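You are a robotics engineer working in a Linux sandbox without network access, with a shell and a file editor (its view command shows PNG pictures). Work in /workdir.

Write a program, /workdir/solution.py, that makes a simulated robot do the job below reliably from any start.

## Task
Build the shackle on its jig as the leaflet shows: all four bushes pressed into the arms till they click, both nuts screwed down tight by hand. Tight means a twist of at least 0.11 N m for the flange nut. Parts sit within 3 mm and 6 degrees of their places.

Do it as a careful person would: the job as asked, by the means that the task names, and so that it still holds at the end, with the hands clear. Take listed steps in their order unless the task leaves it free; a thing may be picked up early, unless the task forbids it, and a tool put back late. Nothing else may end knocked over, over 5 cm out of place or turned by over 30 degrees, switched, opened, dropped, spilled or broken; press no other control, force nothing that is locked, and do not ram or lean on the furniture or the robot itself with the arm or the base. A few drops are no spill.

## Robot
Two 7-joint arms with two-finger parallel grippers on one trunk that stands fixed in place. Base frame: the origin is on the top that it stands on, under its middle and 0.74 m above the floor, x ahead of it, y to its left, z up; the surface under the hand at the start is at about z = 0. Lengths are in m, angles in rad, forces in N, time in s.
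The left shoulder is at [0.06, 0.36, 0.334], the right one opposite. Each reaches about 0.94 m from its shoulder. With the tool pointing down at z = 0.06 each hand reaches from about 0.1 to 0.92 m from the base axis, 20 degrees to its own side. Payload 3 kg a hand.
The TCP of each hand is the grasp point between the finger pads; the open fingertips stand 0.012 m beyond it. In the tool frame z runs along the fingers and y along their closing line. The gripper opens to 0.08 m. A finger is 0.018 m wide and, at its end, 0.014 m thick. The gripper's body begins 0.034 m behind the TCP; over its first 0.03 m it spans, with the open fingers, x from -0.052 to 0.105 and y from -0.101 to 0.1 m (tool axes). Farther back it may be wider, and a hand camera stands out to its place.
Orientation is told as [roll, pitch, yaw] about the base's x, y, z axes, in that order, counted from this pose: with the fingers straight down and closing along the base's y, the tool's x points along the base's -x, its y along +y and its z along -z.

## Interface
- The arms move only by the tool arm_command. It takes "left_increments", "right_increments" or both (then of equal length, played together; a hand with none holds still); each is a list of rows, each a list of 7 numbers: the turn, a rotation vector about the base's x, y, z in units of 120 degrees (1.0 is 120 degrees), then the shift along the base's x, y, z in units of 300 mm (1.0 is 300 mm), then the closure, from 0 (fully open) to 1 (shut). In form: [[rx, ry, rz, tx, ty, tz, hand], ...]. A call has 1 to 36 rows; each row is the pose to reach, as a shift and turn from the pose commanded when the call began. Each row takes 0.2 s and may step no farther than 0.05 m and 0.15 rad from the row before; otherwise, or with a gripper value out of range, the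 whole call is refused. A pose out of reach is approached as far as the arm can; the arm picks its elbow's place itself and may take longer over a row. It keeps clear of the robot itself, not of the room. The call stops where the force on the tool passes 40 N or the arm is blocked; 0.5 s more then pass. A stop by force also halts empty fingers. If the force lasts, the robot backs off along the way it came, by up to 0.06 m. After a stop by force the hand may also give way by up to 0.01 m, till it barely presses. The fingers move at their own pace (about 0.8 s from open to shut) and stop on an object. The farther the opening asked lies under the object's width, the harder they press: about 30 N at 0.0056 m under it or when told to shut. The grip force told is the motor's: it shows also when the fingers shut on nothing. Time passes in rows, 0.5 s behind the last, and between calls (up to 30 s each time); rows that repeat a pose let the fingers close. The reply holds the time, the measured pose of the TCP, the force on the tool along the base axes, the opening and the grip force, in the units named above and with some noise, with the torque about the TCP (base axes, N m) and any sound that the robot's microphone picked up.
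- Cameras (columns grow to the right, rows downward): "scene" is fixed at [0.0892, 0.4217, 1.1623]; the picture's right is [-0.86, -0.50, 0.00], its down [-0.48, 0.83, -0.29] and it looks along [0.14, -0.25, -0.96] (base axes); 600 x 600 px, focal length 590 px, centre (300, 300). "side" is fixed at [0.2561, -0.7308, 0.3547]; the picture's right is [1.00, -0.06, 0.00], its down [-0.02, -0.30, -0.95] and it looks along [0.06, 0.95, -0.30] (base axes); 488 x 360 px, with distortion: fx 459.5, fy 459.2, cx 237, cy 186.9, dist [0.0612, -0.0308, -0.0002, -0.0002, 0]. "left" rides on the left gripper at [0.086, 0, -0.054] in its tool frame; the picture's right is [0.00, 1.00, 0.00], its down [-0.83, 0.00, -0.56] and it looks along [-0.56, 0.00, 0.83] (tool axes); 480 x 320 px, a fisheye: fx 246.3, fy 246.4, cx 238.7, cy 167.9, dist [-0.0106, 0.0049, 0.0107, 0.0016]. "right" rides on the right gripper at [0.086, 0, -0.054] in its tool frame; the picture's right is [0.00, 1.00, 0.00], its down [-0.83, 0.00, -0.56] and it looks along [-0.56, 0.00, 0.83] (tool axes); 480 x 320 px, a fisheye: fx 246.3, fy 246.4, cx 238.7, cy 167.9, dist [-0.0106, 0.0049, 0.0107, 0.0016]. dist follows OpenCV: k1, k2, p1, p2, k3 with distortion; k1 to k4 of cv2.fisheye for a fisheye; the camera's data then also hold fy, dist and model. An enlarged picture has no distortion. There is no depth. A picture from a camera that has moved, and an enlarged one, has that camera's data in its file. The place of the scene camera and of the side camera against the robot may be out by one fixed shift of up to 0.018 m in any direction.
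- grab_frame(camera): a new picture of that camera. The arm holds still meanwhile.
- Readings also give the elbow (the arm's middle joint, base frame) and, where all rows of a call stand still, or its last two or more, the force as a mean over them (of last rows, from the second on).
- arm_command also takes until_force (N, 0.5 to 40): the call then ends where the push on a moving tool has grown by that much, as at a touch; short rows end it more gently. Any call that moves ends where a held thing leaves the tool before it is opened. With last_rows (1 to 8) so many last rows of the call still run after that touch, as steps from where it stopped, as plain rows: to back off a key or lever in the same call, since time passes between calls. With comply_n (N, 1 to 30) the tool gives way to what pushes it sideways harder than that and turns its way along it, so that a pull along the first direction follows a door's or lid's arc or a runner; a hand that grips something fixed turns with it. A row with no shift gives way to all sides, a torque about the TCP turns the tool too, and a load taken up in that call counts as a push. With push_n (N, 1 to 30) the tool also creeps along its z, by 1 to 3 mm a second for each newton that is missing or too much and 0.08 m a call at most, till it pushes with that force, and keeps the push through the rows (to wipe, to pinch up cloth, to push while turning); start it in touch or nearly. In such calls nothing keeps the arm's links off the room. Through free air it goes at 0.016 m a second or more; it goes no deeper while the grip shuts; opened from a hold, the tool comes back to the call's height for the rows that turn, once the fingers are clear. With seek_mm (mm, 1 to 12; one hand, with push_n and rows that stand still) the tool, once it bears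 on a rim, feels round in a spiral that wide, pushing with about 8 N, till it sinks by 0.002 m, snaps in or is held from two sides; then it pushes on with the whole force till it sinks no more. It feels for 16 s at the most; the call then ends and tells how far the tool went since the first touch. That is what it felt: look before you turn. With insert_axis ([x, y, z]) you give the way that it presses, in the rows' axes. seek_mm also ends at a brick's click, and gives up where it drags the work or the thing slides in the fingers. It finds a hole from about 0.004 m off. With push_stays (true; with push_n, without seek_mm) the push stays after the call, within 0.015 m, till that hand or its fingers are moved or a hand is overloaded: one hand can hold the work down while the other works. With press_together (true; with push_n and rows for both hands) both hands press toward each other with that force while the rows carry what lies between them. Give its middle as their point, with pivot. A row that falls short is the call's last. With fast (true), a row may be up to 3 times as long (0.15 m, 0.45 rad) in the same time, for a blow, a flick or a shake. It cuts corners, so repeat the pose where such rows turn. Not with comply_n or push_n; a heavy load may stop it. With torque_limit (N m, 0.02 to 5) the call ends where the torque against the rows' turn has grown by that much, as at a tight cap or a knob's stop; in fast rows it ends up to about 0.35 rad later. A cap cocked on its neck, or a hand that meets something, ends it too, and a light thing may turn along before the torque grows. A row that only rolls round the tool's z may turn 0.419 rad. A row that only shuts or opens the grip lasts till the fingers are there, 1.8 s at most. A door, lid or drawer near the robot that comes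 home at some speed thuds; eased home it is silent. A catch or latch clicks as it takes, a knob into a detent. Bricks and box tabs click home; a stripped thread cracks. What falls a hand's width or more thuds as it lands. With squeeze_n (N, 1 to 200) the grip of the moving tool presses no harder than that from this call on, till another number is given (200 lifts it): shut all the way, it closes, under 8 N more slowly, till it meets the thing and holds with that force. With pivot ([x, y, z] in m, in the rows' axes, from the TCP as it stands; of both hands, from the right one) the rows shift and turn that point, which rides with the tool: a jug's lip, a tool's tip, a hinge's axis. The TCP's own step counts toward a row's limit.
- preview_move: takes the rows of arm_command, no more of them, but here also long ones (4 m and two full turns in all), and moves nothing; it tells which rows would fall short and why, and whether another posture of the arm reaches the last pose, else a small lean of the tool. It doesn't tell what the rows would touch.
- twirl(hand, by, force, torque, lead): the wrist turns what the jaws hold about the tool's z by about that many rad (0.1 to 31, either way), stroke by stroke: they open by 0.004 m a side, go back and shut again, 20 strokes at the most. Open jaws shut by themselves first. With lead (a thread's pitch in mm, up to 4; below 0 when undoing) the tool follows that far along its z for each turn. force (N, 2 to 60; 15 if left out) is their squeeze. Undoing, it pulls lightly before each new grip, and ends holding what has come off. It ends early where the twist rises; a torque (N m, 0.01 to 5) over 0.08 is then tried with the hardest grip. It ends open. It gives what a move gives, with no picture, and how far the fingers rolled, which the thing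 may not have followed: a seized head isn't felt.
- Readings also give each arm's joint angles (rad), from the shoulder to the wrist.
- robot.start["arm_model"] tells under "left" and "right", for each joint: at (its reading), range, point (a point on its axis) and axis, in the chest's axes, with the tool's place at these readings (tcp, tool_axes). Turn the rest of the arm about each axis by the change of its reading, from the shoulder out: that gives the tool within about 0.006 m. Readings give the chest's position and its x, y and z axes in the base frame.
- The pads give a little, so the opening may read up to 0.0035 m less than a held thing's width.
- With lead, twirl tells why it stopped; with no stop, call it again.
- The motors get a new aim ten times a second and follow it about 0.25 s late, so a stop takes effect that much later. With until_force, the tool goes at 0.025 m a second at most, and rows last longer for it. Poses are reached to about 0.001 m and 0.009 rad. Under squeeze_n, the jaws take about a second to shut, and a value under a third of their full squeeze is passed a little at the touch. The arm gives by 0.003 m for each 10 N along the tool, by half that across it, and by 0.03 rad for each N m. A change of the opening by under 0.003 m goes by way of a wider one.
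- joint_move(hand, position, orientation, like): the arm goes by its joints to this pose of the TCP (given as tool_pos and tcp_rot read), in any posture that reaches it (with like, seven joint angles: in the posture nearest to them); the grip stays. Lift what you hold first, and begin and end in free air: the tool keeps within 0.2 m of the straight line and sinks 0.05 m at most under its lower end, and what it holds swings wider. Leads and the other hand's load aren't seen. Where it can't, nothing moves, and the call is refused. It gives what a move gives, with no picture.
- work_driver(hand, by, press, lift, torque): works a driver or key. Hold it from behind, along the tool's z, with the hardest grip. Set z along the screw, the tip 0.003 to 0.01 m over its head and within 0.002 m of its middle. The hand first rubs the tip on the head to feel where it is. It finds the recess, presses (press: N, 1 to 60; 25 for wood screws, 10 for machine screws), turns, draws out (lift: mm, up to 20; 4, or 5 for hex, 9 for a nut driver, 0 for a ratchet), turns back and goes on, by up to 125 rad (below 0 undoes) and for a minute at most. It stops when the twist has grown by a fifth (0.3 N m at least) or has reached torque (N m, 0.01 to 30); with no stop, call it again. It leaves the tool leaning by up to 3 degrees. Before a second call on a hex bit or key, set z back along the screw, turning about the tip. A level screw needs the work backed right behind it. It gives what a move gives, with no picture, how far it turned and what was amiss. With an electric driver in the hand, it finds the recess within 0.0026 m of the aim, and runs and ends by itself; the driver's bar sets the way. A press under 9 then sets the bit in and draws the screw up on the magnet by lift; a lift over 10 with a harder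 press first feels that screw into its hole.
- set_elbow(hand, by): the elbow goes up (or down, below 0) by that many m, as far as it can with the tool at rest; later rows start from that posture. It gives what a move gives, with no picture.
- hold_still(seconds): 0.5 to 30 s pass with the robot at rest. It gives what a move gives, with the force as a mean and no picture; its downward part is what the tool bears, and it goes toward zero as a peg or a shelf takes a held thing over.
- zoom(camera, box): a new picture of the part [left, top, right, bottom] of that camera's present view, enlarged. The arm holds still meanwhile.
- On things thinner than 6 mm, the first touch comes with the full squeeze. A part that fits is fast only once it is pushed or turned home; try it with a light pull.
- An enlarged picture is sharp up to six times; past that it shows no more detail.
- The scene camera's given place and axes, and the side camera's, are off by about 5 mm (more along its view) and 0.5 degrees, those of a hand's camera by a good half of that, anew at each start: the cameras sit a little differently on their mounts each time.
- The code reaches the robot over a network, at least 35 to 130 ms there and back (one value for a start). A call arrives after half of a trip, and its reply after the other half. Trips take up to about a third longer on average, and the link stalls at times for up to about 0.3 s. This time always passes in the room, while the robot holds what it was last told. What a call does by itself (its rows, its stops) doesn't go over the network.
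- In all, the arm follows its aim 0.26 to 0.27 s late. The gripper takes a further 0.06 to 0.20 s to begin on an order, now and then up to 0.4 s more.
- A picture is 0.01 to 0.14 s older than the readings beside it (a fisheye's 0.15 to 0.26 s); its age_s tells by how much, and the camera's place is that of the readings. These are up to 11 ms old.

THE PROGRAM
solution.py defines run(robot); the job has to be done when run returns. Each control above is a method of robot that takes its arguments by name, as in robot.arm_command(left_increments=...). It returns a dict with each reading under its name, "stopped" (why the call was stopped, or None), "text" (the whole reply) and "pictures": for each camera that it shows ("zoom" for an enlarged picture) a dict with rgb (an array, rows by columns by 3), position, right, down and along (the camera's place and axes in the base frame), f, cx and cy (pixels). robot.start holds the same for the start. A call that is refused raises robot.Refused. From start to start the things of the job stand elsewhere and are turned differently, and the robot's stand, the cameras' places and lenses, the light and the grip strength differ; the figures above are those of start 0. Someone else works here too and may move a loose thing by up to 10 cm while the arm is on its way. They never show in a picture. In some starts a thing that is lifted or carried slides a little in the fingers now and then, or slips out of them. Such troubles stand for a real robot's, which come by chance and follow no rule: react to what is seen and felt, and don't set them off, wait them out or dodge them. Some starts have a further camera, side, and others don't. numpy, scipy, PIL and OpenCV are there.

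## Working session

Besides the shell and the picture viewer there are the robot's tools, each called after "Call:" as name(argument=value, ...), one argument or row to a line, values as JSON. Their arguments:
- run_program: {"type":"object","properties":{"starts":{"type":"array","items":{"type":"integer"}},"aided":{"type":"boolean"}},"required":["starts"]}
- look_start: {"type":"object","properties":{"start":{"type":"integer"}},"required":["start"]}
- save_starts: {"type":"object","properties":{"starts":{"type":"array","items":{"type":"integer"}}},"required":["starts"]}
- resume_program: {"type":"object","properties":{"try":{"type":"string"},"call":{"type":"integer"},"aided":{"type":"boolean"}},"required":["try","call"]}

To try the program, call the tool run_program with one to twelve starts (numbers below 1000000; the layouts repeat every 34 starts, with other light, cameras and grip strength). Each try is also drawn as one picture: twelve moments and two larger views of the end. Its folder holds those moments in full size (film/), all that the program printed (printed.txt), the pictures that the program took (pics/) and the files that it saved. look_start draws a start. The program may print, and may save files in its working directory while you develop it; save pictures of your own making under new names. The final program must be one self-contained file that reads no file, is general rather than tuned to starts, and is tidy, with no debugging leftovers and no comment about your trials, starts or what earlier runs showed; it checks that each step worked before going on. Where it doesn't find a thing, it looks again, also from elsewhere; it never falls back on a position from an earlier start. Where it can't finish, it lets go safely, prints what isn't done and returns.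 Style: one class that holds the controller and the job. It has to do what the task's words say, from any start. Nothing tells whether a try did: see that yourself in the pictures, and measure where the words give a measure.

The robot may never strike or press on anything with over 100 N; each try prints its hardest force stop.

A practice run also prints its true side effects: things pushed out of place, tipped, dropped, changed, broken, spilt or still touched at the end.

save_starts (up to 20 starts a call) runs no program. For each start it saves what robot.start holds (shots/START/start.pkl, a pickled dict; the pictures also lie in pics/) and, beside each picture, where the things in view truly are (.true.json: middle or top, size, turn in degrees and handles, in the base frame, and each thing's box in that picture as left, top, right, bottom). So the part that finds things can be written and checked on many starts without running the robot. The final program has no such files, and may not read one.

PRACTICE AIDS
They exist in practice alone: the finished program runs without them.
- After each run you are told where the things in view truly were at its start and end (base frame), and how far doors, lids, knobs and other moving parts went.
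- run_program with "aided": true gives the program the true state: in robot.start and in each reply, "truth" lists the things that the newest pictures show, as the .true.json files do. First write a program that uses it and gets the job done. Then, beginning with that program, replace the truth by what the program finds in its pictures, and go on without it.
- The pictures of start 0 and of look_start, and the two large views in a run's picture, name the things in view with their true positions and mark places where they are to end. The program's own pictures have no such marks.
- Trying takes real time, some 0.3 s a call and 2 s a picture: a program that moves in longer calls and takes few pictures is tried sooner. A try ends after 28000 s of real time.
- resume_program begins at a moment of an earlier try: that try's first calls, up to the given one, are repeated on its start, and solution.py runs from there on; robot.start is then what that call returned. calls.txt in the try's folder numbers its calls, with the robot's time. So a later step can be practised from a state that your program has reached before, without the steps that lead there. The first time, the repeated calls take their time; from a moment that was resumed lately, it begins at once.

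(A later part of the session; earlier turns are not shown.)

```bash
cd /workdir && cat src/a_geo.py
```

```text
"""Builds the shackle on its jig, with the hand cameras and the sense of force.

Lengths are in mm, angles in rad. A pose is a 4 x 4 matrix, in the base frame unless told otherwise.
"""
from functools import cache
from heapq import merge
from itertools import cycle, islice, product, tee
from operator import attrgetter
from types import SimpleNamespace as Record

import cv2
import numpy as np
from numpy import pi, radians
from numpy.linalg import inv, norm
from scipy.optimize import least_squares
from scipy.spatial import cKDTree
from scipy.spatial.transform import Rotation


# ---------------------------------------------------------------- poses

def frame(axes=np.eye(3), origin=(0, 0, 0)):
    pose = np.eye(4)
    pose[:3, :3], pose[:3, 3] = axes, origin
    return pose


def shift(x=0, y=0, z=0):
    return frame(origin=(x, y, z))


def turn(axis, angle):
    i, j = {'x': (1, 2), 'y': (2, 0), 'z': (0, 1)}[axis]
    pose = np.eye(4)
    pose[i, i] = pose[j, j] = np.cos(angle)
    pose[j, i], pose[i, j] = np.sin(angle), -np.sin(angle)
    return pose


def nudge(step):
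    """The pose of a shift and a rotation vector."""
    return frame(Rotation.from_rotvec(step[3:]).as_matrix(), step[:3])


def difference(start, end):
    """The shift and the rotation vector from one pose to another, along the base's axes."""
    return end[:3, 3] - start[:3, 3], Rotation.from_matrix(end[:3, :3] @ start[:3, :3].T).as_rotvec()


def carry(pose, points):
    return np.asarray(points) @ pose[:3, :3].T + pose[:3, 3]


def apart(first, second):
    """How far two poses differ, with a turn of 0.01 rad counted as 1 mm."""
    way, spin = difference(first, second)
    return norm(way) + 100 * norm(spin)


def spin_of(pose):
    """The turn about z that a pose's x has, seen from above."""
    return turn('z', np.arctan2(pose[1, 0], pose[0, 0]))


def lean(pose):
    """The angle between a pose's z and straight up."""
    return np.arccos(np.clip(pose[2, 2], -1, 1))


# ---------------------------------------------------------------- shapes

def tube(radius, low, high, x=0, y=0, bevels=(0, 0), hole=False):
    return Record(sides=0, x=x, y=y, a=radius, b=radius, low=low, high=high, bevels=bevels, hole=hole)


def bore(radius, low, high, x=0, y=0, bevel=0):
    return tube(radius, low, high, x, y, (-bevel, -bevel), True)


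def hexagon(flats, low, high, x=0, hole=False):
    return Record(sides=6, x=x, y=0, a=flats / 2, b=flats / 2, low=low, high=high, bevels=(0, 0), hole=hole)


def block(half_x, half_y, low, high, x=0, y=0):
    return Record(sides=4, x=x, y=y, a=half_x, b=half_y, low=low, high=high, bevels=(0, 0), hole=False)


def distance(solids, points):
    """About how far each point lies outside the solids; below zero inside them."""
    x, y, z = points[..., 0], points[..., 1], points[..., 2]
    result = np.full(x.shape, 1e3, x.dtype)
    for solid in solids:
        u, v, beyond = np.abs(x - solid.x), np.abs(y - solid.y), (solid.low - z, z - solid.high)
        if solid.sides == 4:
            across = np.maximum(u - solid.a, v - solid.b)
        elif solid.sides == 6:
            across = np.maximum(u, 0.5 * u + 0.866 * v) - solid.a
        else:
            across = np.sqrt(u * u + v * v) - solid.a
        for bevel, end in zip(solid.bevels, beyond):
            if bevel:
                across += bevel * np.clip(1 + end / abs(bevel), 0, 1)
        if solid.hole:
            result = np.maximum(result, -np.maximum(across, np.maximum(*beyond) - 1))
        else:
            result = np.minimum(result, np.maximum(across, np.maximum(*beyond)))
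    return result


def line(start, end, step):
    """Points along a line, each with the line's direction."""
    start, way = np.array(start, float), np.subtract(end, start)
    count = max(1, round(norm(way) / step))
    return np.c_[start + np.outer((np.arange(count) + 0.5) / count, way), np.tile(way / norm(way), (count, 1))]


def corners(solid):
    if solid.sides == 4:
        return np.array([(1, 1), (-1, 1), (-1, -1), (1, -1)]) * (solid.a, solid.b) + (solid.x, solid.y)
    angles = pi / 6 + pi / 3 * np.arange(solid.sides)
    return np.c_[np.cos(angles), np.sin(angles)] * solid.a / 0.866 + (solid.x, solid.y)


def rim(solid, z, step, inset=0):
    """Points round a solid at one height, each with the rim's direction."""
    if solid.sides:
        ends = corners(solid)
        return np.vstack([line((*ends[i - 1], z), (*ends[i], z), step) for i in range(solid.sides)])
    angles = np.linspace(0, 2 * pi, max(8, round(2 * pi * solid.a / step)), endpoint=False)
    cos, sin, radius = np.cos(angles), np.sin(angles), solid.a - inset
    return np.c_[solid.x + radius * cos, solid.y + radius * sin, z + 0 * cos, -sin, cos, 0 * cos]


def skin(solids, step):
    """Points all over the surface of the solids."""
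    points = []
    for solid in (each for each in solids if not each.hole):
        for z in np.linspace(solid.low, solid.high, 2 + int((solid.high - solid.low) / step)):
            points += [rim(solid, z, step)[:, :3], [(*corner, z) for corner in corners(solid)] or np.zeros((0, 3))]
        xs, ys = (np.linspace(-half, half, 3 + 2 * int(half / step / 2))[1:-1] for half in (solid.a, solid.b))
        faces = np.array(list(product(xs + solid.x, ys + solid.y, (solid.low, solid.high))))
        points.append(faces[distance([solid], faces) < 0.1])
    points = np.vstack(points)
    return points[distance(solids, points) > -0.5]


def shape(solids, step, marks=()):
    """A thing's model: its solids (holes last), the edges that pictures show, and points on its surface."""
    edges = [rim(mark, mark.high, step) for mark in marks]
    for solid in solids:
        for z, inward, bevel in zip((solid.low, solid.high), (1, -1), solid.bevels):
            edges += [rim(solid, z, step, bevel)] + [rim(solid, z + inward * abs(bevel), step)] * bool(bevel)
        edges += [line((*corner, solid.low), (*corner, solid.high), step) for corner in corners(solid)]
    edges = np.vstack(edges)
    return Record(solids=solids, marks=marks, step=step, edges=edges[distance(solids, edges[:, :3]) > -0.3],
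                  skin=skin(solids, 3 * step))


HALF_SPAN = 55
ENDS = (-HALF_SPAN, HALF_SPAN)
LINKS = ('arm', 'spacer')
PLATE = 12
SOCKET_TOP = 19.9
BOLT_LENGTH = 91.6
BOLT_TOP = PLATE + BOLT_LENGTH
BOARD = [block(115, 115, 0, PLATE)] + [block(20, 7, PLATE, 20, 71, y) for y in (-27, 27)]
PEG_ROW = (-70, 8.5, 73.5)
PAD_EDGES = (((8.75, 9.4, -5), (8.75, 9.4, 8)), ((8.75, 0.5, 9.7), (8.75, 8.5, 9.7)), ((-8, 8.35, -5.3), (8, 8.35, -5.3)),
             ((-8.75, 0.5, -5.45), (-8.75, 7.5, -5.45)), ((-8.75, 0, -5), (-8.75, 0, 0)))
SHAPES = {
    'bolt': shape([hexagon(19, 0, 8), tube(9.5, 8, 10.4), tube(13.45, 10.4, 12), tube(5.9, 12, 88),
                   tube(5, 88, BOLT_LENGTH)], 1.2),
    'bush': shape([tube(9.85, 0, 12, bevels=(1.1, 0)), tube(14.95, 12, 20, bevels=(0, 0.8)),
                   bore(6.45, 0, 20, bevel=1)], 1.2),
    'nut': shape([tube(12.95, 0, 2.8, bevels=(0, 1)), hexagon(19, 2.8, 13), bore(6.35, 0, 13)], 1.2),
    'arm': shape([block(45, 11.05, 0.8, 13.2)] + [tube(17.8, 0, 14, x, bevels=(1.35, 1.35)) for x in ENDS]
                 + [bore(10.15, 0, 14, x, bevel=1) for x in ENDS], 1.8),
    'spacer': shape([block(45, 4.05, 2, 20)] + [tube(12.9, 0, 22, x, bevels=(0.65, 0.65)) for x in ENDS]
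                    + [bore(6.45, 0, 22, x, bevel=1.15) for x in ENDS], 1.8),
    'jig': shape([block(99.2, 49, 0, PLATE)] + [tube(17.95, PLATE, SOCKET_TOP, x) for x in ENDS]
                 + [hexagon(20.1, PLATE + 1, SOCKET_TOP, x, hole=True) for x in ENDS], 2.2,
                 [tube(2.5, PLATE, 14.6, x, y) for x, y in product((-90, 90), (-40, 40))]
                 + [block(34.9, 5.45, PLATE, 12.1, 0, 41)]),
    'spacer board': shape(BOARD + [tube(5.8, PLATE, 20, -72, -y) for y in PEG_ROW], 2.5),
    'bolt board': shape(BOARD + [tube(5.8, PLATE, 20, -72, y) for y in PEG_ROW]
                        + [tube(16.5, PLATE, 20, 0, y) for y in (-44, 44)]
                        + [bore(11.5, PLATE + 1, 20, 0, y) for y in (-44, 44)], 2.5),
    'leaflet': shape([block(210, 150, -3, 0, y=150)], 5),
    'pad': Record(solids=[], edges=np.vstack([line(*ends, 0.4) for ends in PAD_EDGES])),
}
SHAPES['leaflet'].skin = skin([block(222, 155, -70, 8, y=150)], 15)
ROBOT = ([tube(73, 0, 340, 60, y) for y in (-360, 360)] + [block(75, 100, 0, 25, 0, y) for y in (-360, 360)]
         + [tube(52, 0, 40), tube(46, 40, 60), tube(32, 60, 86), block(58, 26, 86, 109, 18), tube(28, 109, 300, -10)])
KEEP_OUT = [tube(radius, low, high, 60, y) for y in (-360, 360) for radius, low, high in ((100, 45, 105), (88, 105, 340))]
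BACK, FLANK = 710, 1020
ROBOT_SKIN = skin(ROBOT + KEEP_OUT, 12)
SHOULDERS = {hand: skin([block(125, 70, 235, 420, 60, y), tube(85, 420, 720, 60, y)], 25)
             for hand, y in (('left', 360), ('right', -360))}

DOWN = turn('y', pi)
CAMERA_TILT = -0.597
MOUNT = shift(86, 0, -54) @ turn('y', CAMERA_TILT) @ turn('z', pi / 2)
PAD_HALF, PAD_END = 9, 12.5
HAND_BODY = [block(21, 103, -50, -34), block(26, 103, -75, -50), block(32, 103, -114, -75),
             block(11, 16, -82, -46, -41), block(18, 14, -83, -49, 89.5), block(16, 14, -100, -77, 44),
             block(8, 14, -90, -70, 68), tube(46, -165, -112), block(25, 50, -162, -112, 0, 49),
             tube(60, -267, -165)]
HAND_SKIN = skin(HAND_BODY, 18)
OPEN_TIPS = np.array(list(product((-PAD_HALF, PAD_HALF), (-54, -40, 40, 54), (PAD_END,))))


def fingers(width):
    """The solids of the fingers at an opening, in the tool's frame."""
    layers = ((PAD_HALF, 7.5, -7, PAD_END), (10.5, 11, -22, -7), (10.5, 14, -34, -22))
    return [block(half, thick, low, high, 0, side * (width / 2 + thick))
            for side in (-1, 1) for half, thick, low, high in layers]


def headroom(points):
    """How far the points keep from the table, from the frame at the back of the bench and from its sides."""
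    return min(points[:, 2].min(), BACK - points[:, 0].max(), FLANK - np.abs(points[:, 1]).max())


def hand_room(pose, opening, things, points):
    """How much more room than it needs a hand has among the things and points."""
    hull = carry(pose, HAND_SKIN)
    rough = min(headroom(hull), distance(KEEP_OUT, hull[::2]).min() + 2,
                distance(KEEP_OUT, carry(pose, OPEN_TIPS) * (1, 1, 0.1) + (0, 0, 70)).min() + 5)
    if rough < 2:
        return rough - 4
    local = carry(inv(pose), points[points[:, 2] > min(hull[:, 2].min(), pose[2, 3] - 30) - 25])
    local = local[(np.abs(local - (25, 0, -125)) < (115, 130, 170)).all(1)].astype('f4')
    tips = carry(pose, list(product((-PAD_HALF, PAD_HALF), np.outer((-1, 1), opening / 2 + np.array((0, 7, 15))).ravel(),
                                    (PAD_END,))))
    near = [thing for thing in things if norm(thing.pose[:2, 3] - pose[:2, 3]) < 200 and pose[2, 3] < 150]
    return min(headroom(hull) - 4, distance(HAND_BODY, local).min(initial=30) - 4,
               2 * distance(fingers(opening), local).min(initial=30) - 2, 8 * gaps(tips, near).min() - 6)


def tool(point, yaw=0, pitch=0):
    """A tool pose; a pitch over zero puts the camera on the upper side."""
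    return shift(*point) @ turn('z', yaw) @ turn('y', pitch) @ DOWN


def touches(place, opening, pitches, count, roll=0, short=0):
    """Offers of tool poses, from so many sides, whose lowest fingertip edge is just over a place, or short of it."""
    return [Record(pose=(place @ spin @ shift(short * np.sign(pitch)) @ turn('x', roll) @ turn('y', pitch) @ DOWN
                         @ shift(PAD_HALF * np.sign(pitch), (opening / 2 + 14) * np.sign(roll), -PAD_END - 1.5)),
                   opening=opening, cost=abs(roll) * 3 + short / 3)
            for spin, pitch in product(spins(count), radians(pitches))]


def viewpoint(point, yaw, pitch, reach):
    """The tool pose whose camera has a point in the middle of its picture, that far away."""
    pose = tool((0, 0, 0), yaw, pitch)
    return shift(*(np.array(point) - carry(pose @ MOUNT, (0, 0, reach)))) @ pose


def gaps(points, things):
    """How far each point lies from the table and from the things."""
    return np.min([points[:, 2]] + [distance(SHAPES[thing.kind].solids, carry(inv(thing.pose), points))
                                    for thing in things], 0)


def middle(kind):
    return np.array((0, 0, SHAPES[kind].skin[:, 2].max() / 2))


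def grounded(kind, pose):
    """The pose of a part that is turned so and lies on a level top, with its middle over the origin."""
    pose = frame(pose[:3, :3]) @ shift(*-middle(kind))
    return shift(z=-carry(pose, SHAPES[kind].skin)[:, 2].min()) @ pose


def entry(kind, seat):
    """How high over its seat a part first meets the socket or the bolts."""
    return (SOCKET_TOP if kind == 'bolt' else BOLT_TOP) - carry(seat, SHAPES[kind].skin)[:, 2].min()


# ---------------------------------------------------------------- grips

def spins(count):
    return [turn('z', 2 * pi * i / count) for i in range(count)]


def symmetries(kind):
    """The moves that leave a part as it is."""
    if kind in LINKS:
        flip = shift(*middle(kind)) @ turn('x', pi) @ shift(*-middle(kind))
        return [spin @ side for spin in spins(2) for side in (np.eye(4), flip)]
    return spins(12 if kind == 'bush' else 6)


def holds(kind, width, point, axes=np.eye(4), round_faces=False, cost=0, depths=(7, 9, 10.5), asides=(0, -5, 5)):
    """Tool poses in a part's frame, pitched all round, whose pads meet the part at a point.

    The point lies at one of the depths beyond the pads' middle and at one of the asides from it.
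    """
    found = []
    for pitch, depth, aside in product(range(-180, 180, 10), depths, asides):
        pose = shift(*point) @ axes @ turn('y', radians(pitch)) @ DOWN @ shift(aside, 0, -depth)
        local = carry(inv(pose), SHAPES[kind].skin)
        if distance(fingers(width + 1), local).min() > 0.3 and distance(HAND_BODY, local).min() > 3:
            found.append(Record(pose=pose, width=width, round_faces=round_faces,
                                cost=cost + 0.12 * abs(aside) + 0.04 * (depth - depths[0]) ** 2))
    return found


def bar_holds(kind, width, depths):
    """Holds on a link: on its bar, near the middle or farther out, and on the two faces of an eye."""
    level = middle(kind)[2]
    return [hold for side in (-1, 1) for hold in
            holds(kind, width, (9 * side, 0, level), depths=depths, asides=(0,))
            + holds(kind, width, (20 * side, 0, level), cost=0.3, depths=depths, asides=(0,))
            + holds(kind, width, (28 * side, 0, level), cost=0.4, depths=depths, asides=(0,))
            + holds(kind, 2 * level, (59 * side, 0, level), turn('x', pi / 2), cost=0.4, depths=(3,), asides=(0,))
            if (hold.pose[2, 2] if hold.width == width else -hold.pose[1, 2]) < -0.5]


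def hides_head(grasp):
    """Whether the flange of a bolt that is held so hides its head from the hand's camera."""
    return grasp[2, 0] > 0.25


def bolt_holds():
    """Holds on a bolt's shank, at several heights."""
    found = [hold for height, cost in ((62, 0), (48, 0.2), (72, 0.4), (32, 0.8))
             for hold in holds('bolt', 12, (0, 0, height), round_faces=True, cost=cost, depths=(3, 7, 10), asides=(0,))]
    for hold in found:
        hold.cost += 1.2 * hides_head(hold.pose)
    return found


HOLDS = {
    'bolt': bolt_holds(),
    'bush': (holds('bush', 30, (0, 0, 16), round_faces=True)
             + holds('bush', 20, (0, 0, 5.5), round_faces=True, cost=0.1)),
    'nut': (holds('nut', 19, (0, 0, 10), turn('z', pi / 2))
            + holds('nut', 26, (0, 0, 1.3), round_faces=True, cost=0.8, depths=(5, 8, 10))),
    'arm': bar_holds('arm', 22.1, (7, 10)),
    'spacer': bar_holds('spacer', 8.1, (5, 8)),
}


def grips(kind, pose):
    """All holds on a part at a pose, from each of its sides; those of one family serve alike afterwards."""
    x, y = pose[2, :2] if abs(pose[2, 2]) < 0.99 else (1, 0)
    flats = symmetries(kind)
    rounds = [turn('z', np.arctan2(y, x)) @ spin for spin in spins(36)]
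    return [Record(grasp=side @ hold.pose, width=hold.width, cost=hold.cost + 0.6 * (hold.round_faces and i % 3 > 0),
                   family=(number, i % 6 * (hold.round_faces and kind == 'nut')))
            for number, hold in enumerate(HOLDS[kind]) for i, side in enumerate(rounds if hold.round_faces else flats)]
```

```bash
cd /workdir && cat src/b_vision.py
```

```text
# ---------------------------------------------------------------- edges in pictures

RAY = np.r_[0.6:12:0.7, 12:110:2.4].astype('f4')


def project(picture, points):
    """The pixels of points given in the camera's frame."""
    return points[..., :2] / np.maximum(points[..., 2:], 1) * picture.f + picture.centre


def sample(image, pixels):
    grid = np.clip(pixels, -9, 9999).astype('f4').reshape(-1, pixels.shape[-2], 2)
    return cv2.remap(image, grid, None, cv2.INTER_LINEAR).reshape(pixels.shape[:-1] + image.shape[2:])


def find_edges(picture, without_hand=True):
    """Gives a picture its edge field (normals at doubled angle) and its crests.

    Its mask is 0 where the hand hides the view, 1 where a known thing explains it and 2 elsewhere.
    """
    image = cv2.GaussianBlur(np.log(picture.rgb.astype('f4') + 25), (0, 0), 1)
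    across, down = (cv2.Sobel(image, cv2.CV_32F, *order) / 8 for order in ((1, 0), (0, 1)))
    field = np.dstack([(across * across - down * down).sum(2), 2 * (across * down).sum(2)])
    strength = np.sqrt(norm(field, axis=2, keepdims=True))
    picture.faint = 0.006 + 2 * float(np.median(strength))
    picture.field = field / (strength + 1e-6)
    angle = np.arctan2(field[..., 1], field[..., 0]) / 2
    pixels, normals = np.indices(angle.shape, 'f4')[::-1].transpose(1, 2, 0), np.dstack([np.cos(angle), np.sin(angle)])
    strength = strength[..., 0]
    picture.crest = (strength >= sample(strength, pixels + normals)) & (strength > sample(strength, pixels - normals))
    picture.free = np.pad(np.full(np.subtract(field.shape[:2], 6), 2, 'u1'), 3)
    blank(picture, (fingers(picture.width) + HAND_BODY[:1]) * without_hand, picture.tool, 0)
    return picture


def blank(picture, solids, pose, mark=1, filled=True):
    """Takes solids, or only their rims, out of what a picture is searched for."""
    placed, mask = inv(picture.camera) @ pose, np.full_like(picture.free, 2)
    for solid in solids:
        rims = [np.c_[corners(solid), [z] * solid.sides] if solid.sides else rim(solid, z, solid.a / 3)[:, :3]
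                for z in (solid.low, solid.high)]
        rims = np.clip(project(picture, carry(placed, rims)), -9999, 9999).round().astype('i4')
        if filled:
            rims = [cv2.convexHull(np.vstack(rims))]
            cv2.fillConvexPoly(mask, rims[0], mark)
        cv2.polylines(mask, list(rims), True, mark, 4 if filled else 2)
    picture.free = np.minimum(picture.free, mask)
    picture.field[mask < 2] = 0
    picture.sharp = None


def explain(pictures, thing):
    """Takes a known thing out of the pictures; of a plate only the rim, as parts may lie on it."""
    model, plates = SHAPES[thing.kind], int(thing.kind in PLATES)
    for picture in pictures:
        blank(picture, model.solids[:plates], thing.pose, filled=False)
        blank(picture, [*model.solids[plates:], *model.marks], thing.pose)


def ridges(picture, blur):
    """The crests of the edge field, strong and faint ones alike, each widened by that many pixels."""
    strength = np.hypot(picture.field[..., 0], picture.field[..., 1])
    field = picture.field * (picture.crest * strength / (strength * strength + picture.faint ** 2))[..., None]
    return cv2.GaussianBlur(field, (0, 0), blur) * np.float32(2.5 * blur)


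def outline(model, picture, placed):
    """The model's edge points that a picture shows, with the model placed so in the camera's frame."""
    eye, edges = inv(placed)[:3, 3], [model.edges]
    for solid in model.solids:
        if not solid.sides and not solid.hole:
            way = eye[:2] - (solid.x, solid.y)
            for side in (-1, 1):
                angle = np.arctan2(way[1], way[0]) + side * np.arccos(min(1, solid.a / (norm(way) + 1e-6)))
                spot = (solid.x + solid.a * np.cos(angle), solid.y + solid.a * np.sin(angle))
                edges.append(line((*spot, solid.low), (*spot, solid.high), model.step))
    edges = np.vstack(edges)
    edges = edges[sample(picture.free, project(picture, carry(placed, edges[:, :3]))) > 0]
    rays = eye - edges[:, :3]
    rays /= norm(rays, axis=1, keepdims=True)
    steep = np.abs((rays * edges[:, 3:]).sum(1)) < 0.93
    points, rays = edges[steep, None, :3].astype('f4'), rays[steep, None].astype('f4')
    return edges[steep][(distance(model.solids, points + RAY[:, None] * rays) > -0.3).all(1)]


def trace(picture, edges, placed):
    """Pixels and unit normals of edge points, for one pose in the camera's frame or a stack of them."""
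    axes, origin = np.swapaxes(placed[..., :3, :3], -1, -2), placed[..., None, :3, 3]
    pixels = project(picture, edges[:, :3] @ axes + origin)
    along = project(picture, (edges[:, :3] + 0.1 * edges[:, 3:]) @ axes + origin) - pixels
    return pixels, along[..., ::-1] * (-1, 1) / (norm(along, axis=-1, keepdims=True) + 1e-9)


def response(field, pixels, normals):
    """How strongly the field shows edges with these normals at these pixels."""
    found, u, v = sample(field, pixels), normals[..., 0], normals[..., 1]
    return found[..., 0] * (u * u - v * v) + found[..., 1] * 2 * u * v


def match(picture, pixels, normals, reach):
    """For each point, how far along its normal the likeliest edge lies, and how clear that edge is."""
    step = max(0.5, reach / 30)
    offsets = step * np.arange(-np.ceil(reach / step) - 1, np.ceil(reach / step) + 2)
    profile = np.maximum(0, response(picture.field, pixels[:, None] + offsets[:, None] * normals[:, None],
                                     normals[:, None]))
    before, here, after = profile[:, :-2], profile[:, 1:-1], profile[:, 2:]
    clear = here / (here + picture.faint) * ((here >= before) & (here > after)) * np.exp(-(offsets[1:-1] / reach) ** 2)
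    best = np.arange(len(pixels)), clear.argmax(1)
    bend = np.minimum(before[best] - 2 * here[best] + after[best], -1e-9)
    return offsets[1:-1][best[1]] + step * np.clip((before[best] - after[best]) / (2 * bend), -0.5, 0.5), clear[best]


def fit(kinds, pictures, place, spread, reaches, start=0):
    """Fits things, one for each picture, to the edges of the pictures.

    place(values) gives the thing's pose in each camera's frame; the values are expected to lie within
    spread of zero. Edges are sought within each of the reaches in turn. Returns the values.
    """
    spread = np.array(spread, float)
    values, unit = start + 0 * spread, np.eye(len(spread))
    for count, reach in enumerate(reaches):
        poses = place(values)
        varied = [place(values + 1e-3 * spread * row) for row in unit]
        if count % 3 == 0:
            outlines = [outline(SHAPES[kind], picture, pose) for kind, picture, pose in zip(kinds, pictures, poses)]
        rows = []
        for i, (picture, edges) in enumerate(zip(pictures, outlines)):
            if len(edges) > 5:
                wide = max(1.6, reach * picture.f / max(poses[i][2, 3], 50))
                pixels, normals = trace(picture, edges, poses[i])
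                moved = np.array([project(picture, carry(each[i], edges[:, :3])) for each in varied]) - pixels
                offsets, clear = match(picture, pixels, normals, wide)
                rows.append(np.c_[offsets, clear, np.full(len(edges), wide), (moved * normals).sum(2).T * 1e3])
        if not rows:
            break
        rows = np.vstack(rows)
        offsets, clear, wide, effect = rows[:, 0], rows[:, 1], rows[:, 2], rows[:, 3:]
        step = np.zeros(len(values))
        for tight in (1, 2, 3, 3):
            weight = clear / (1 + ((effect @ step - offsets) * tight / wide) ** 2) ** 2 / wide ** 2
            step = np.linalg.solve(effect.T @ (weight[:, None] * effect) + unit,
                                   effect.T @ (weight * offsets) - values / spread)
        values = values + step * spread
    return values


def clearness(kind, pose, pictures):
    """How clearly the pictures show a thing at a pose, from 0 to about 1: by its outline, a nut also by its brass."""
    total, count = 0, len(SHAPES[kind].edges) / 3
    for picture in pictures:
        placed = inv(picture.camera) @ pose
        edges = outline(SHAPES[kind], picture, placed)
        if len(edges) > 5:
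            if picture.sharp is None:
                picture.sharp = ridges(picture, max(1.1, 0.35 * picture.f / max(placed[2, 3], 80)))
            pixels, normals = trace(picture, edges, placed)
            total += np.minimum(1, response(picture.sharp, pixels, normals)).sum()
            count += sample(picture.free, pixels).sum() / 2
            if kind == 'nut':
                red, _, blue = sample(picture.rgb, pixels).T
                total += 0.3 * (blue < 0.45 * red).sum() - 0.08 * len(edges)
    return total / count


def refine(kind, pose, pictures, spread, reaches, pivot=None):
    """Fits a thing's pose, which may shift along and turn about the pivot's axes by about the spread."""
    pivot = shift(*carry(pose, middle(kind))) if pivot is None else pivot
    views, rest = [inv(picture.camera) @ pivot for picture in pictures], inv(pivot) @ pose

    def place(values):
        moved = nudge(values) @ rest
        return [view @ moved for view in views]

    pose = pivot @ nudge(fit([kind] * len(pictures), pictures, place, spread, reaches)) @ rest
    return Record(kind=kind, pose=pose, clear=clearness(kind, pose, pictures))


def search(kind, pose, pictures, trials, blur):
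    """The one among trial poses, all near that pose, whose outline the pictures bear out best."""
    scores = np.zeros(len(trials))
    for picture in pictures:
        view = inv(picture.camera)
        edges = outline(SHAPES[kind], picture, view @ pose)
        if len(edges) > 5:
            field = ridges(picture, max(0.7, blur * picture.f / (view @ pose)[2, 3]))
            edges = edges[::1 + len(edges) // 150]
            scores += response(field, *trace(picture, edges, view @ np.array(trials))).mean(1)
    return trials[scores.argmax()]


def fit_grip(kind, grasp, pictures, with_flats):
    """The grasp that pictures from the holding hand show, though the part may have slid, and how clearly.

    With flats, a bolt's head is looked at too, for how it is turned.
    """
    hand = pictures[0].tool
    seen, steps = hand @ inv(grasp), np.arange(-8, 8.1, 0.8)
    slides = [hand @ shift(x, 0, z) @ turn('y', angle) @ inv(grasp)
              for x, z, angle in product(steps, steps, radians(range(-12, 13, 3)))]

    def fitted(pose, play, reaches=(2, 1.5, 1, 0.7, 0.5, 0.4, 0.3)):
        return refine(kind, pose, pictures, (play, 0.4, play / 2, 0.004, 0.02 * play, 0.004), reaches, hand)

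    stayed, slid = fitted(seen, 1), fitted(search(kind, seen, pictures, slides, 0.6), 10)
    depths = [(inv(pictures[0].camera) @ each.pose @ (*middle(kind), 1))[2] for each in (stayed, slid)]
    best = slid if slid.clear > max(0.26, (1.06 + 0.03 * np.ptp(depths)) * stayed.clear) else stayed
    if with_flats and kind == 'bolt' and not hides_head(grasp):
        best = max((fitted(best.pose @ turn('z', angle), 0.5, (0.8, 0.6, 0.4)) for angle in radians(range(-30, 30, 3))),
                   key=attrgetter('clear'))
    return inv(best.pose) @ hand, best.clear


def fit_mounts(jig, pictures, overview):
    """How the cameras sit on the hands and where the jig is.

    The pictures show the jig's two sockets in turn; those of the overview show the finger pads too.
    """
    sockets = np.array([(x, 0, SOCKET_TOP, 1) for x in ENDS] * (len(pictures) // 2))
    seen = [inv(picture.camera) @ search('jig', jig, [picture], shifted(jig, 16, 1.3), 0.9) for picture in pictures]
    spread = np.r_[5, 5, 0.01, 1e-5, 1e-5, 0.02, (3, 3, 6, 0.005, 0.005, 0.005) * 2]
    pictures = pictures + showing(overview, jig[:3, 3], 0)
    pads = [(find_edges(Record(**vars(picture)), False), np.diag((1, side, 1, 1)) @ shift(y=picture.width / 2))
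            for picture, side in product(overview, (-1, 1))
            if showing([picture], carry(picture.tool, (0, side * picture.width / 2, 0)), -5)]

    def mounts(values):
        return {hand: MOUNT @ nudge(row) for hand, row in zip(SIDES, values[6:].reshape(2, 6))}

    def place(values):
        mount, pose = mounts(values), jig @ nudge(values[:6])
        return ([inv(picture.tool @ mount[picture.hand]) @ pose for picture in pictures]
                + [inv(mount[picture.hand]) @ pad for picture, pad in pads])

    def misses(scaled):
        ours, theirs = (np.einsum('nij,nj->ni', poses[:len(seen)], sockets) for poses in (place(scaled * spread), seen))
        return np.r_[500 * (ours[:, :2] / ours[:, 2:3] - theirs[:, :2] / theirs[:, 2:3]).ravel(), scaled]

    values, kinds = least_squares(misses, 0 * spread, loss='soft_l1').x * spread, ['jig'] * len(pictures)
    values = fit(kinds, pictures, place, spread, (3, 2.5, 2, 1.5, 1), values)
    values = fit(kinds + ['pad'] * len(pads), pictures + [picture for picture, _ in pads], place, spread,
                 (3, 2.5, 2, 1.5, 1, 1, 0.7, 0.5, 0.5), values)
    return mounts(values), jig @ nudge(values[:6])


def shifted(pose, reach, step):
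    """The pose at all places of a level grid round it."""
    steps = np.arange(-reach, reach + step / 2, step)
    return [shift(x, y) @ pose for x, y in product(steps, steps)]


def showing(pictures, point, radius):
    """Those of the pictures that show something within that radius of a point."""
    def shows(picture):
        local = carry(inv(picture.camera), point)
        return local[2] > 0 and np.abs(project(picture, local) - 240).max() < 240 + radius * picture.f / local[2]
    return [picture for picture in pictures if shows(picture)]


# ---------------------------------------------------------------- searching the table

FLAT = (3, 3, 1e-3, 1e-5, 1e-5, 0.2)
LOOSE = (3, 3, 3, 0.1, 0.1, 0.2)
CELL, LEVEL, BORDER = 2, 4, 110
AREA = np.array(((20, -700), (620, 700)))


def edge_maps(pictures):
    """From pictures taken straight down: gives, for a level and one of 8 directions, a map of its edges."""
    size = (AREA[1] - AREA[0]) // CELL + 2 * BORDER
    sources, maps = [], {}
    for picture in pictures:
        shrink = picture.camera[2, 3] / picture.f / CELL
        angle = 2 * np.arctan2(picture.camera[1, 0], picture.camera[0, 0])
        mixing = np.array(((np.cos(angle), np.sin(angle)), (np.sin(angle), -np.cos(angle))), 'f4')
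        layers = np.dstack([ridges(picture, 0.7 / shrink) @ mixing, picture.free / np.float32(2)])
        sources.append((picture, shrink, cv2.resize(layers, None, fx=shrink, fy=shrink, interpolation=cv2.INTER_AREA)))

    def level_maps(level):
        total = np.zeros((*size, 3), 'f4')
        grid = np.array(((0, CELL, AREA[0, 0] - CELL * BORDER), (CELL, 0, AREA[0, 1] - CELL * BORDER),
                         (0, 0, level * LEVEL), (0, 0, 1)), float)
        for picture, shrink, layers in sources:
            u, v = (picture.centre + 0.5) * shrink - 0.5
            warp = np.array(((picture.f * shrink, 0, u), (0, picture.f * shrink, v), (0, 0, 1)))
            warp = warp @ inv(picture.camera)[:3] @ grid
            ends = np.array(list(product((0, len(layers)), (0, len(layers)), (1,)))) @ inv(warp).T
            ends = np.clip(ends[:, :2] / ends[:, 2:], 0, size[::-1]).astype(int)
            (left, top), (right, bottom) = ends.min(0), ends.max(0)
            if left < right and top < bottom:
                total[top:bottom, left:right] += cv2.warpPerspective(
                    layers, warp @ ((1, 0, left), (0, 1, top), (0, 0, 1)), (right - left, bottom - top),
                    flags=cv2.INTER_LINEAR | cv2.WARP_INVERSE_MAP)
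        u, v = (100 * total[..., i] / (total[..., 2] + 0.3) for i in (0, 1))
        return [np.clip(cv2.addWeighted(u, np.cos(a), v, np.sin(a), 0), -30, 90).astype('i1')
                for a in np.arange(8) * pi / 4]

    def get(level, direction):
        if level not in maps:
            maps[level] = level_maps(level)
        return maps[level][direction]

    return get


def top_edges(kind, rest):
    """The edges that a thing resting so shows from above, in the axes of its support."""
    overhead = Record(f=1, centre=np.array((2, 2)), free=np.ones((5, 5), 'u1'))
    edges = outline(SHAPES[kind], overhead, inv(shift(z=3000) @ DOWN) @ rest)
    edges = np.c_[carry(rest, edges[:, :3]), edges[:, 3:] @ rest[:3, :3].T]
    taken = np.unique(np.round(edges[:, :2] / SHAPES[kind].step), axis=0, return_inverse=True)[1].ravel()
    order = np.argsort(-edges[:, 2], kind='stable')
    edges = edges[np.sort(order[np.unique(taken[order], return_index=True)[1]])]
    edges = edges[edges[:, 2] < 108]
    return edges[np.linspace(0, len(edges) - 1, min(len(edges), 90)).astype(int)]


def scan(maps, kind, rest, heights, yaws, count):
    """The likeliest poses, each with its score, of a thing that rests so on one of the heights."""
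    size = (AREA[1] - AREA[0]) // CELL
    edges, poses = top_edges(kind, rest), []
    best, which = np.zeros(size, 'i2'), np.zeros(size, 'i2')
    for height, yaw in product(heights, yaws):
        pose = shift(z=height) @ turn('z', yaw)
        points = np.round(carry(pose, edges[:, :3]) / (CELL, CELL, LEVEL)).astype(int) + (BORDER, BORDER, 0)
        directions = np.round((np.arctan2(edges[:, 4], edges[:, 3]) + yaw + pi / 2) * 8 / pi).astype(int) % 8
        total = np.zeros(size, 'i2')
        for (i, j, level), direction in zip(points, directions):
            total += maps(level, direction)[i:i + size[0], j:j + size[1]]
        which[total > best] = len(poses)
        best = np.maximum(best, total)
        poses.append(pose @ rest)
    peaks = np.argwhere((best == cv2.dilate(best, np.ones((11, 11), 'u1'))) & (best > 0))
    peaks = peaks[np.argsort(-best[tuple(peaks.T)])[:count]]
    return [(best[i, j] / 100 / len(edges), shift(*(AREA[0] + CELL * np.array((i, j)))) @ poses[which[i, j]])
            for i, j in peaks]


def rests(kind, tilts, heights, span, step, spread=LOOSE, rolls=(0,)):
    """Ways for a part to lie: tilted and rolled by so many degrees, on these heights, turned in steps through a span."""
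    return [Record(kind=kind, pose=grounded(kind, turn('y', radians(tilt)) @ turn('x', radians(roll))), heights=heights,
                   spread=spread, yaws=radians(np.arange(0, span, step))) for tilt, roll in product(tilts, rolls)]


KIT = {'bolt': 2, 'arm': 2, 'bush': 4, 'spacer': 1, 'nut': 2}
PLATES = ('jig', 'bolt board', 'spacer board')
TOPS = (0, PLATE)
LEDGES = (0, PLATE, 20)
LONG_PARTS = (rests('arm', [0], LEDGES, 180, 3, FLAT) + rests('spacer', [0], TOPS, 180, 3)
              + rests('spacer', [7], [0], 360, 3))
ROUND_PARTS = (rests('bolt', [0], TOPS, 60, 15, FLAT) + rests('bush', (0, 180), TOPS, 1, 1, FLAT)
               + rests('nut', (0, 180), TOPS, 60, 10, FLAT))
TIPPED_PARTS = (rests('bolt', [95], TOPS, 360, 4) + rests('arm', [7], TOPS, 360, 3)
                + [way for kind in LINKS for way in rests(kind, [0], TOPS, 180, 3, rolls=[90])]
                + rests('bush', (35, 66, 90, 145), TOPS, 360, 15) + rests('nut', (45, 105, 140), TOPS, 360, 15))
PERCHED_PARTS = ([way for kind in LINKS for way in rests(kind, [0], range(16, 91, 6), 180, 4, rolls=(0, 90))
                  + rests(kind, (8, 16, 24, 32, 42), LEDGES, 360, 4, rolls=(0, 90))]
                 + rests('bolt', (15, 60, 72, 84, 104, 115), LEDGES, 360, 6) + rests('bolt', (0, 95), (20, 28), 360, 6)
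                 + [way for kind in ('bush', 'nut') for way in rests(kind, (20, 120, 160), TOPS, 360, 20)
                    + rests(kind, (0, 66, 90, 180), (20, 28, 36), 360, 20)])


def has_colour(kind, pose, pictures):
    """Whether the pictures show a fair share of a part's own colour at a pose: an arm's blue, the spacer's black."""
    if kind not in LINKS:
        return True
    fitting = []
    for picture in pictures:
        pixels = project(picture, carry(inv(picture.camera) @ pose, SHAPES[kind].skin))
        red, green, blue = sample(picture.rgb, pixels)[sample(picture.free, pixels) > 1].T
        fitting += list(blue > 1.25 * red if kind == 'arm' else green < 0.5 * np.median(picture.rgb[::8, ::8]))
    return sum(fitting) > 0.15 * len(fitting)


def lies_at_rest(kind, pose, things):
    """Whether a part touches the table or one of the things without reaching into any."""
    points = carry(pose, SHAPES[kind].skin)
    room = np.minimum(gaps(points, things), distance(ROBOT, points) + 12)
    return -4 < room.min() < 3.5 and (room < -1.5).mean() < 0.08


def find_parts(pictures, known, wanted):
    """Finds up to so many parts of each kind among the known things, the clearest first."""
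    found, wanted = [], dict(wanted)
    for picture in pictures:
        blank(picture, ROBOT, np.eye(4))
    for thing in known:
        explain(pictures, thing)
    usual = LONG_PARTS + ROUND_PARTS + TIPPED_PARTS
    for ways, least in ((LONG_PARTS, 0.36), (ROUND_PARTS, 0.36), (usual, 0.38), (usual + PERCHED_PARTS, 0.15)):
        maps, offers = edge_maps(pictures), []
        for way in (each for each in ways if wanted.get(each.kind)):
            poses = (pose for _, pose in scan(maps, way.kind, way.pose, way.heights, way.yaws, 40)
                     if lies_at_rest(way.kind, pose, known + found) and has_colour(way.kind, pose, pictures))
            for pose in islice(poses, wanted[way.kind] + 3):
                views = showing(pictures, carry(pose, middle(way.kind)), 25)
                offers.append((refine(way.kind, pose, views, way.spread, (3, 2, 1.5, 1, 1)), views))
        for offer, views in sorted(offers, key=lambda pair: -pair[0].clear):
            if (offer.clear > least and wanted[offer.kind] and lies_at_rest(offer.kind, offer.pose, known + found)
                    and clearness(offer.kind, offer.pose, views) > 0.85 * offer.clear):
                wanted[offer.kind] -= 1
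                found.append(offer)
                explain(pictures, offer)
    return found
```

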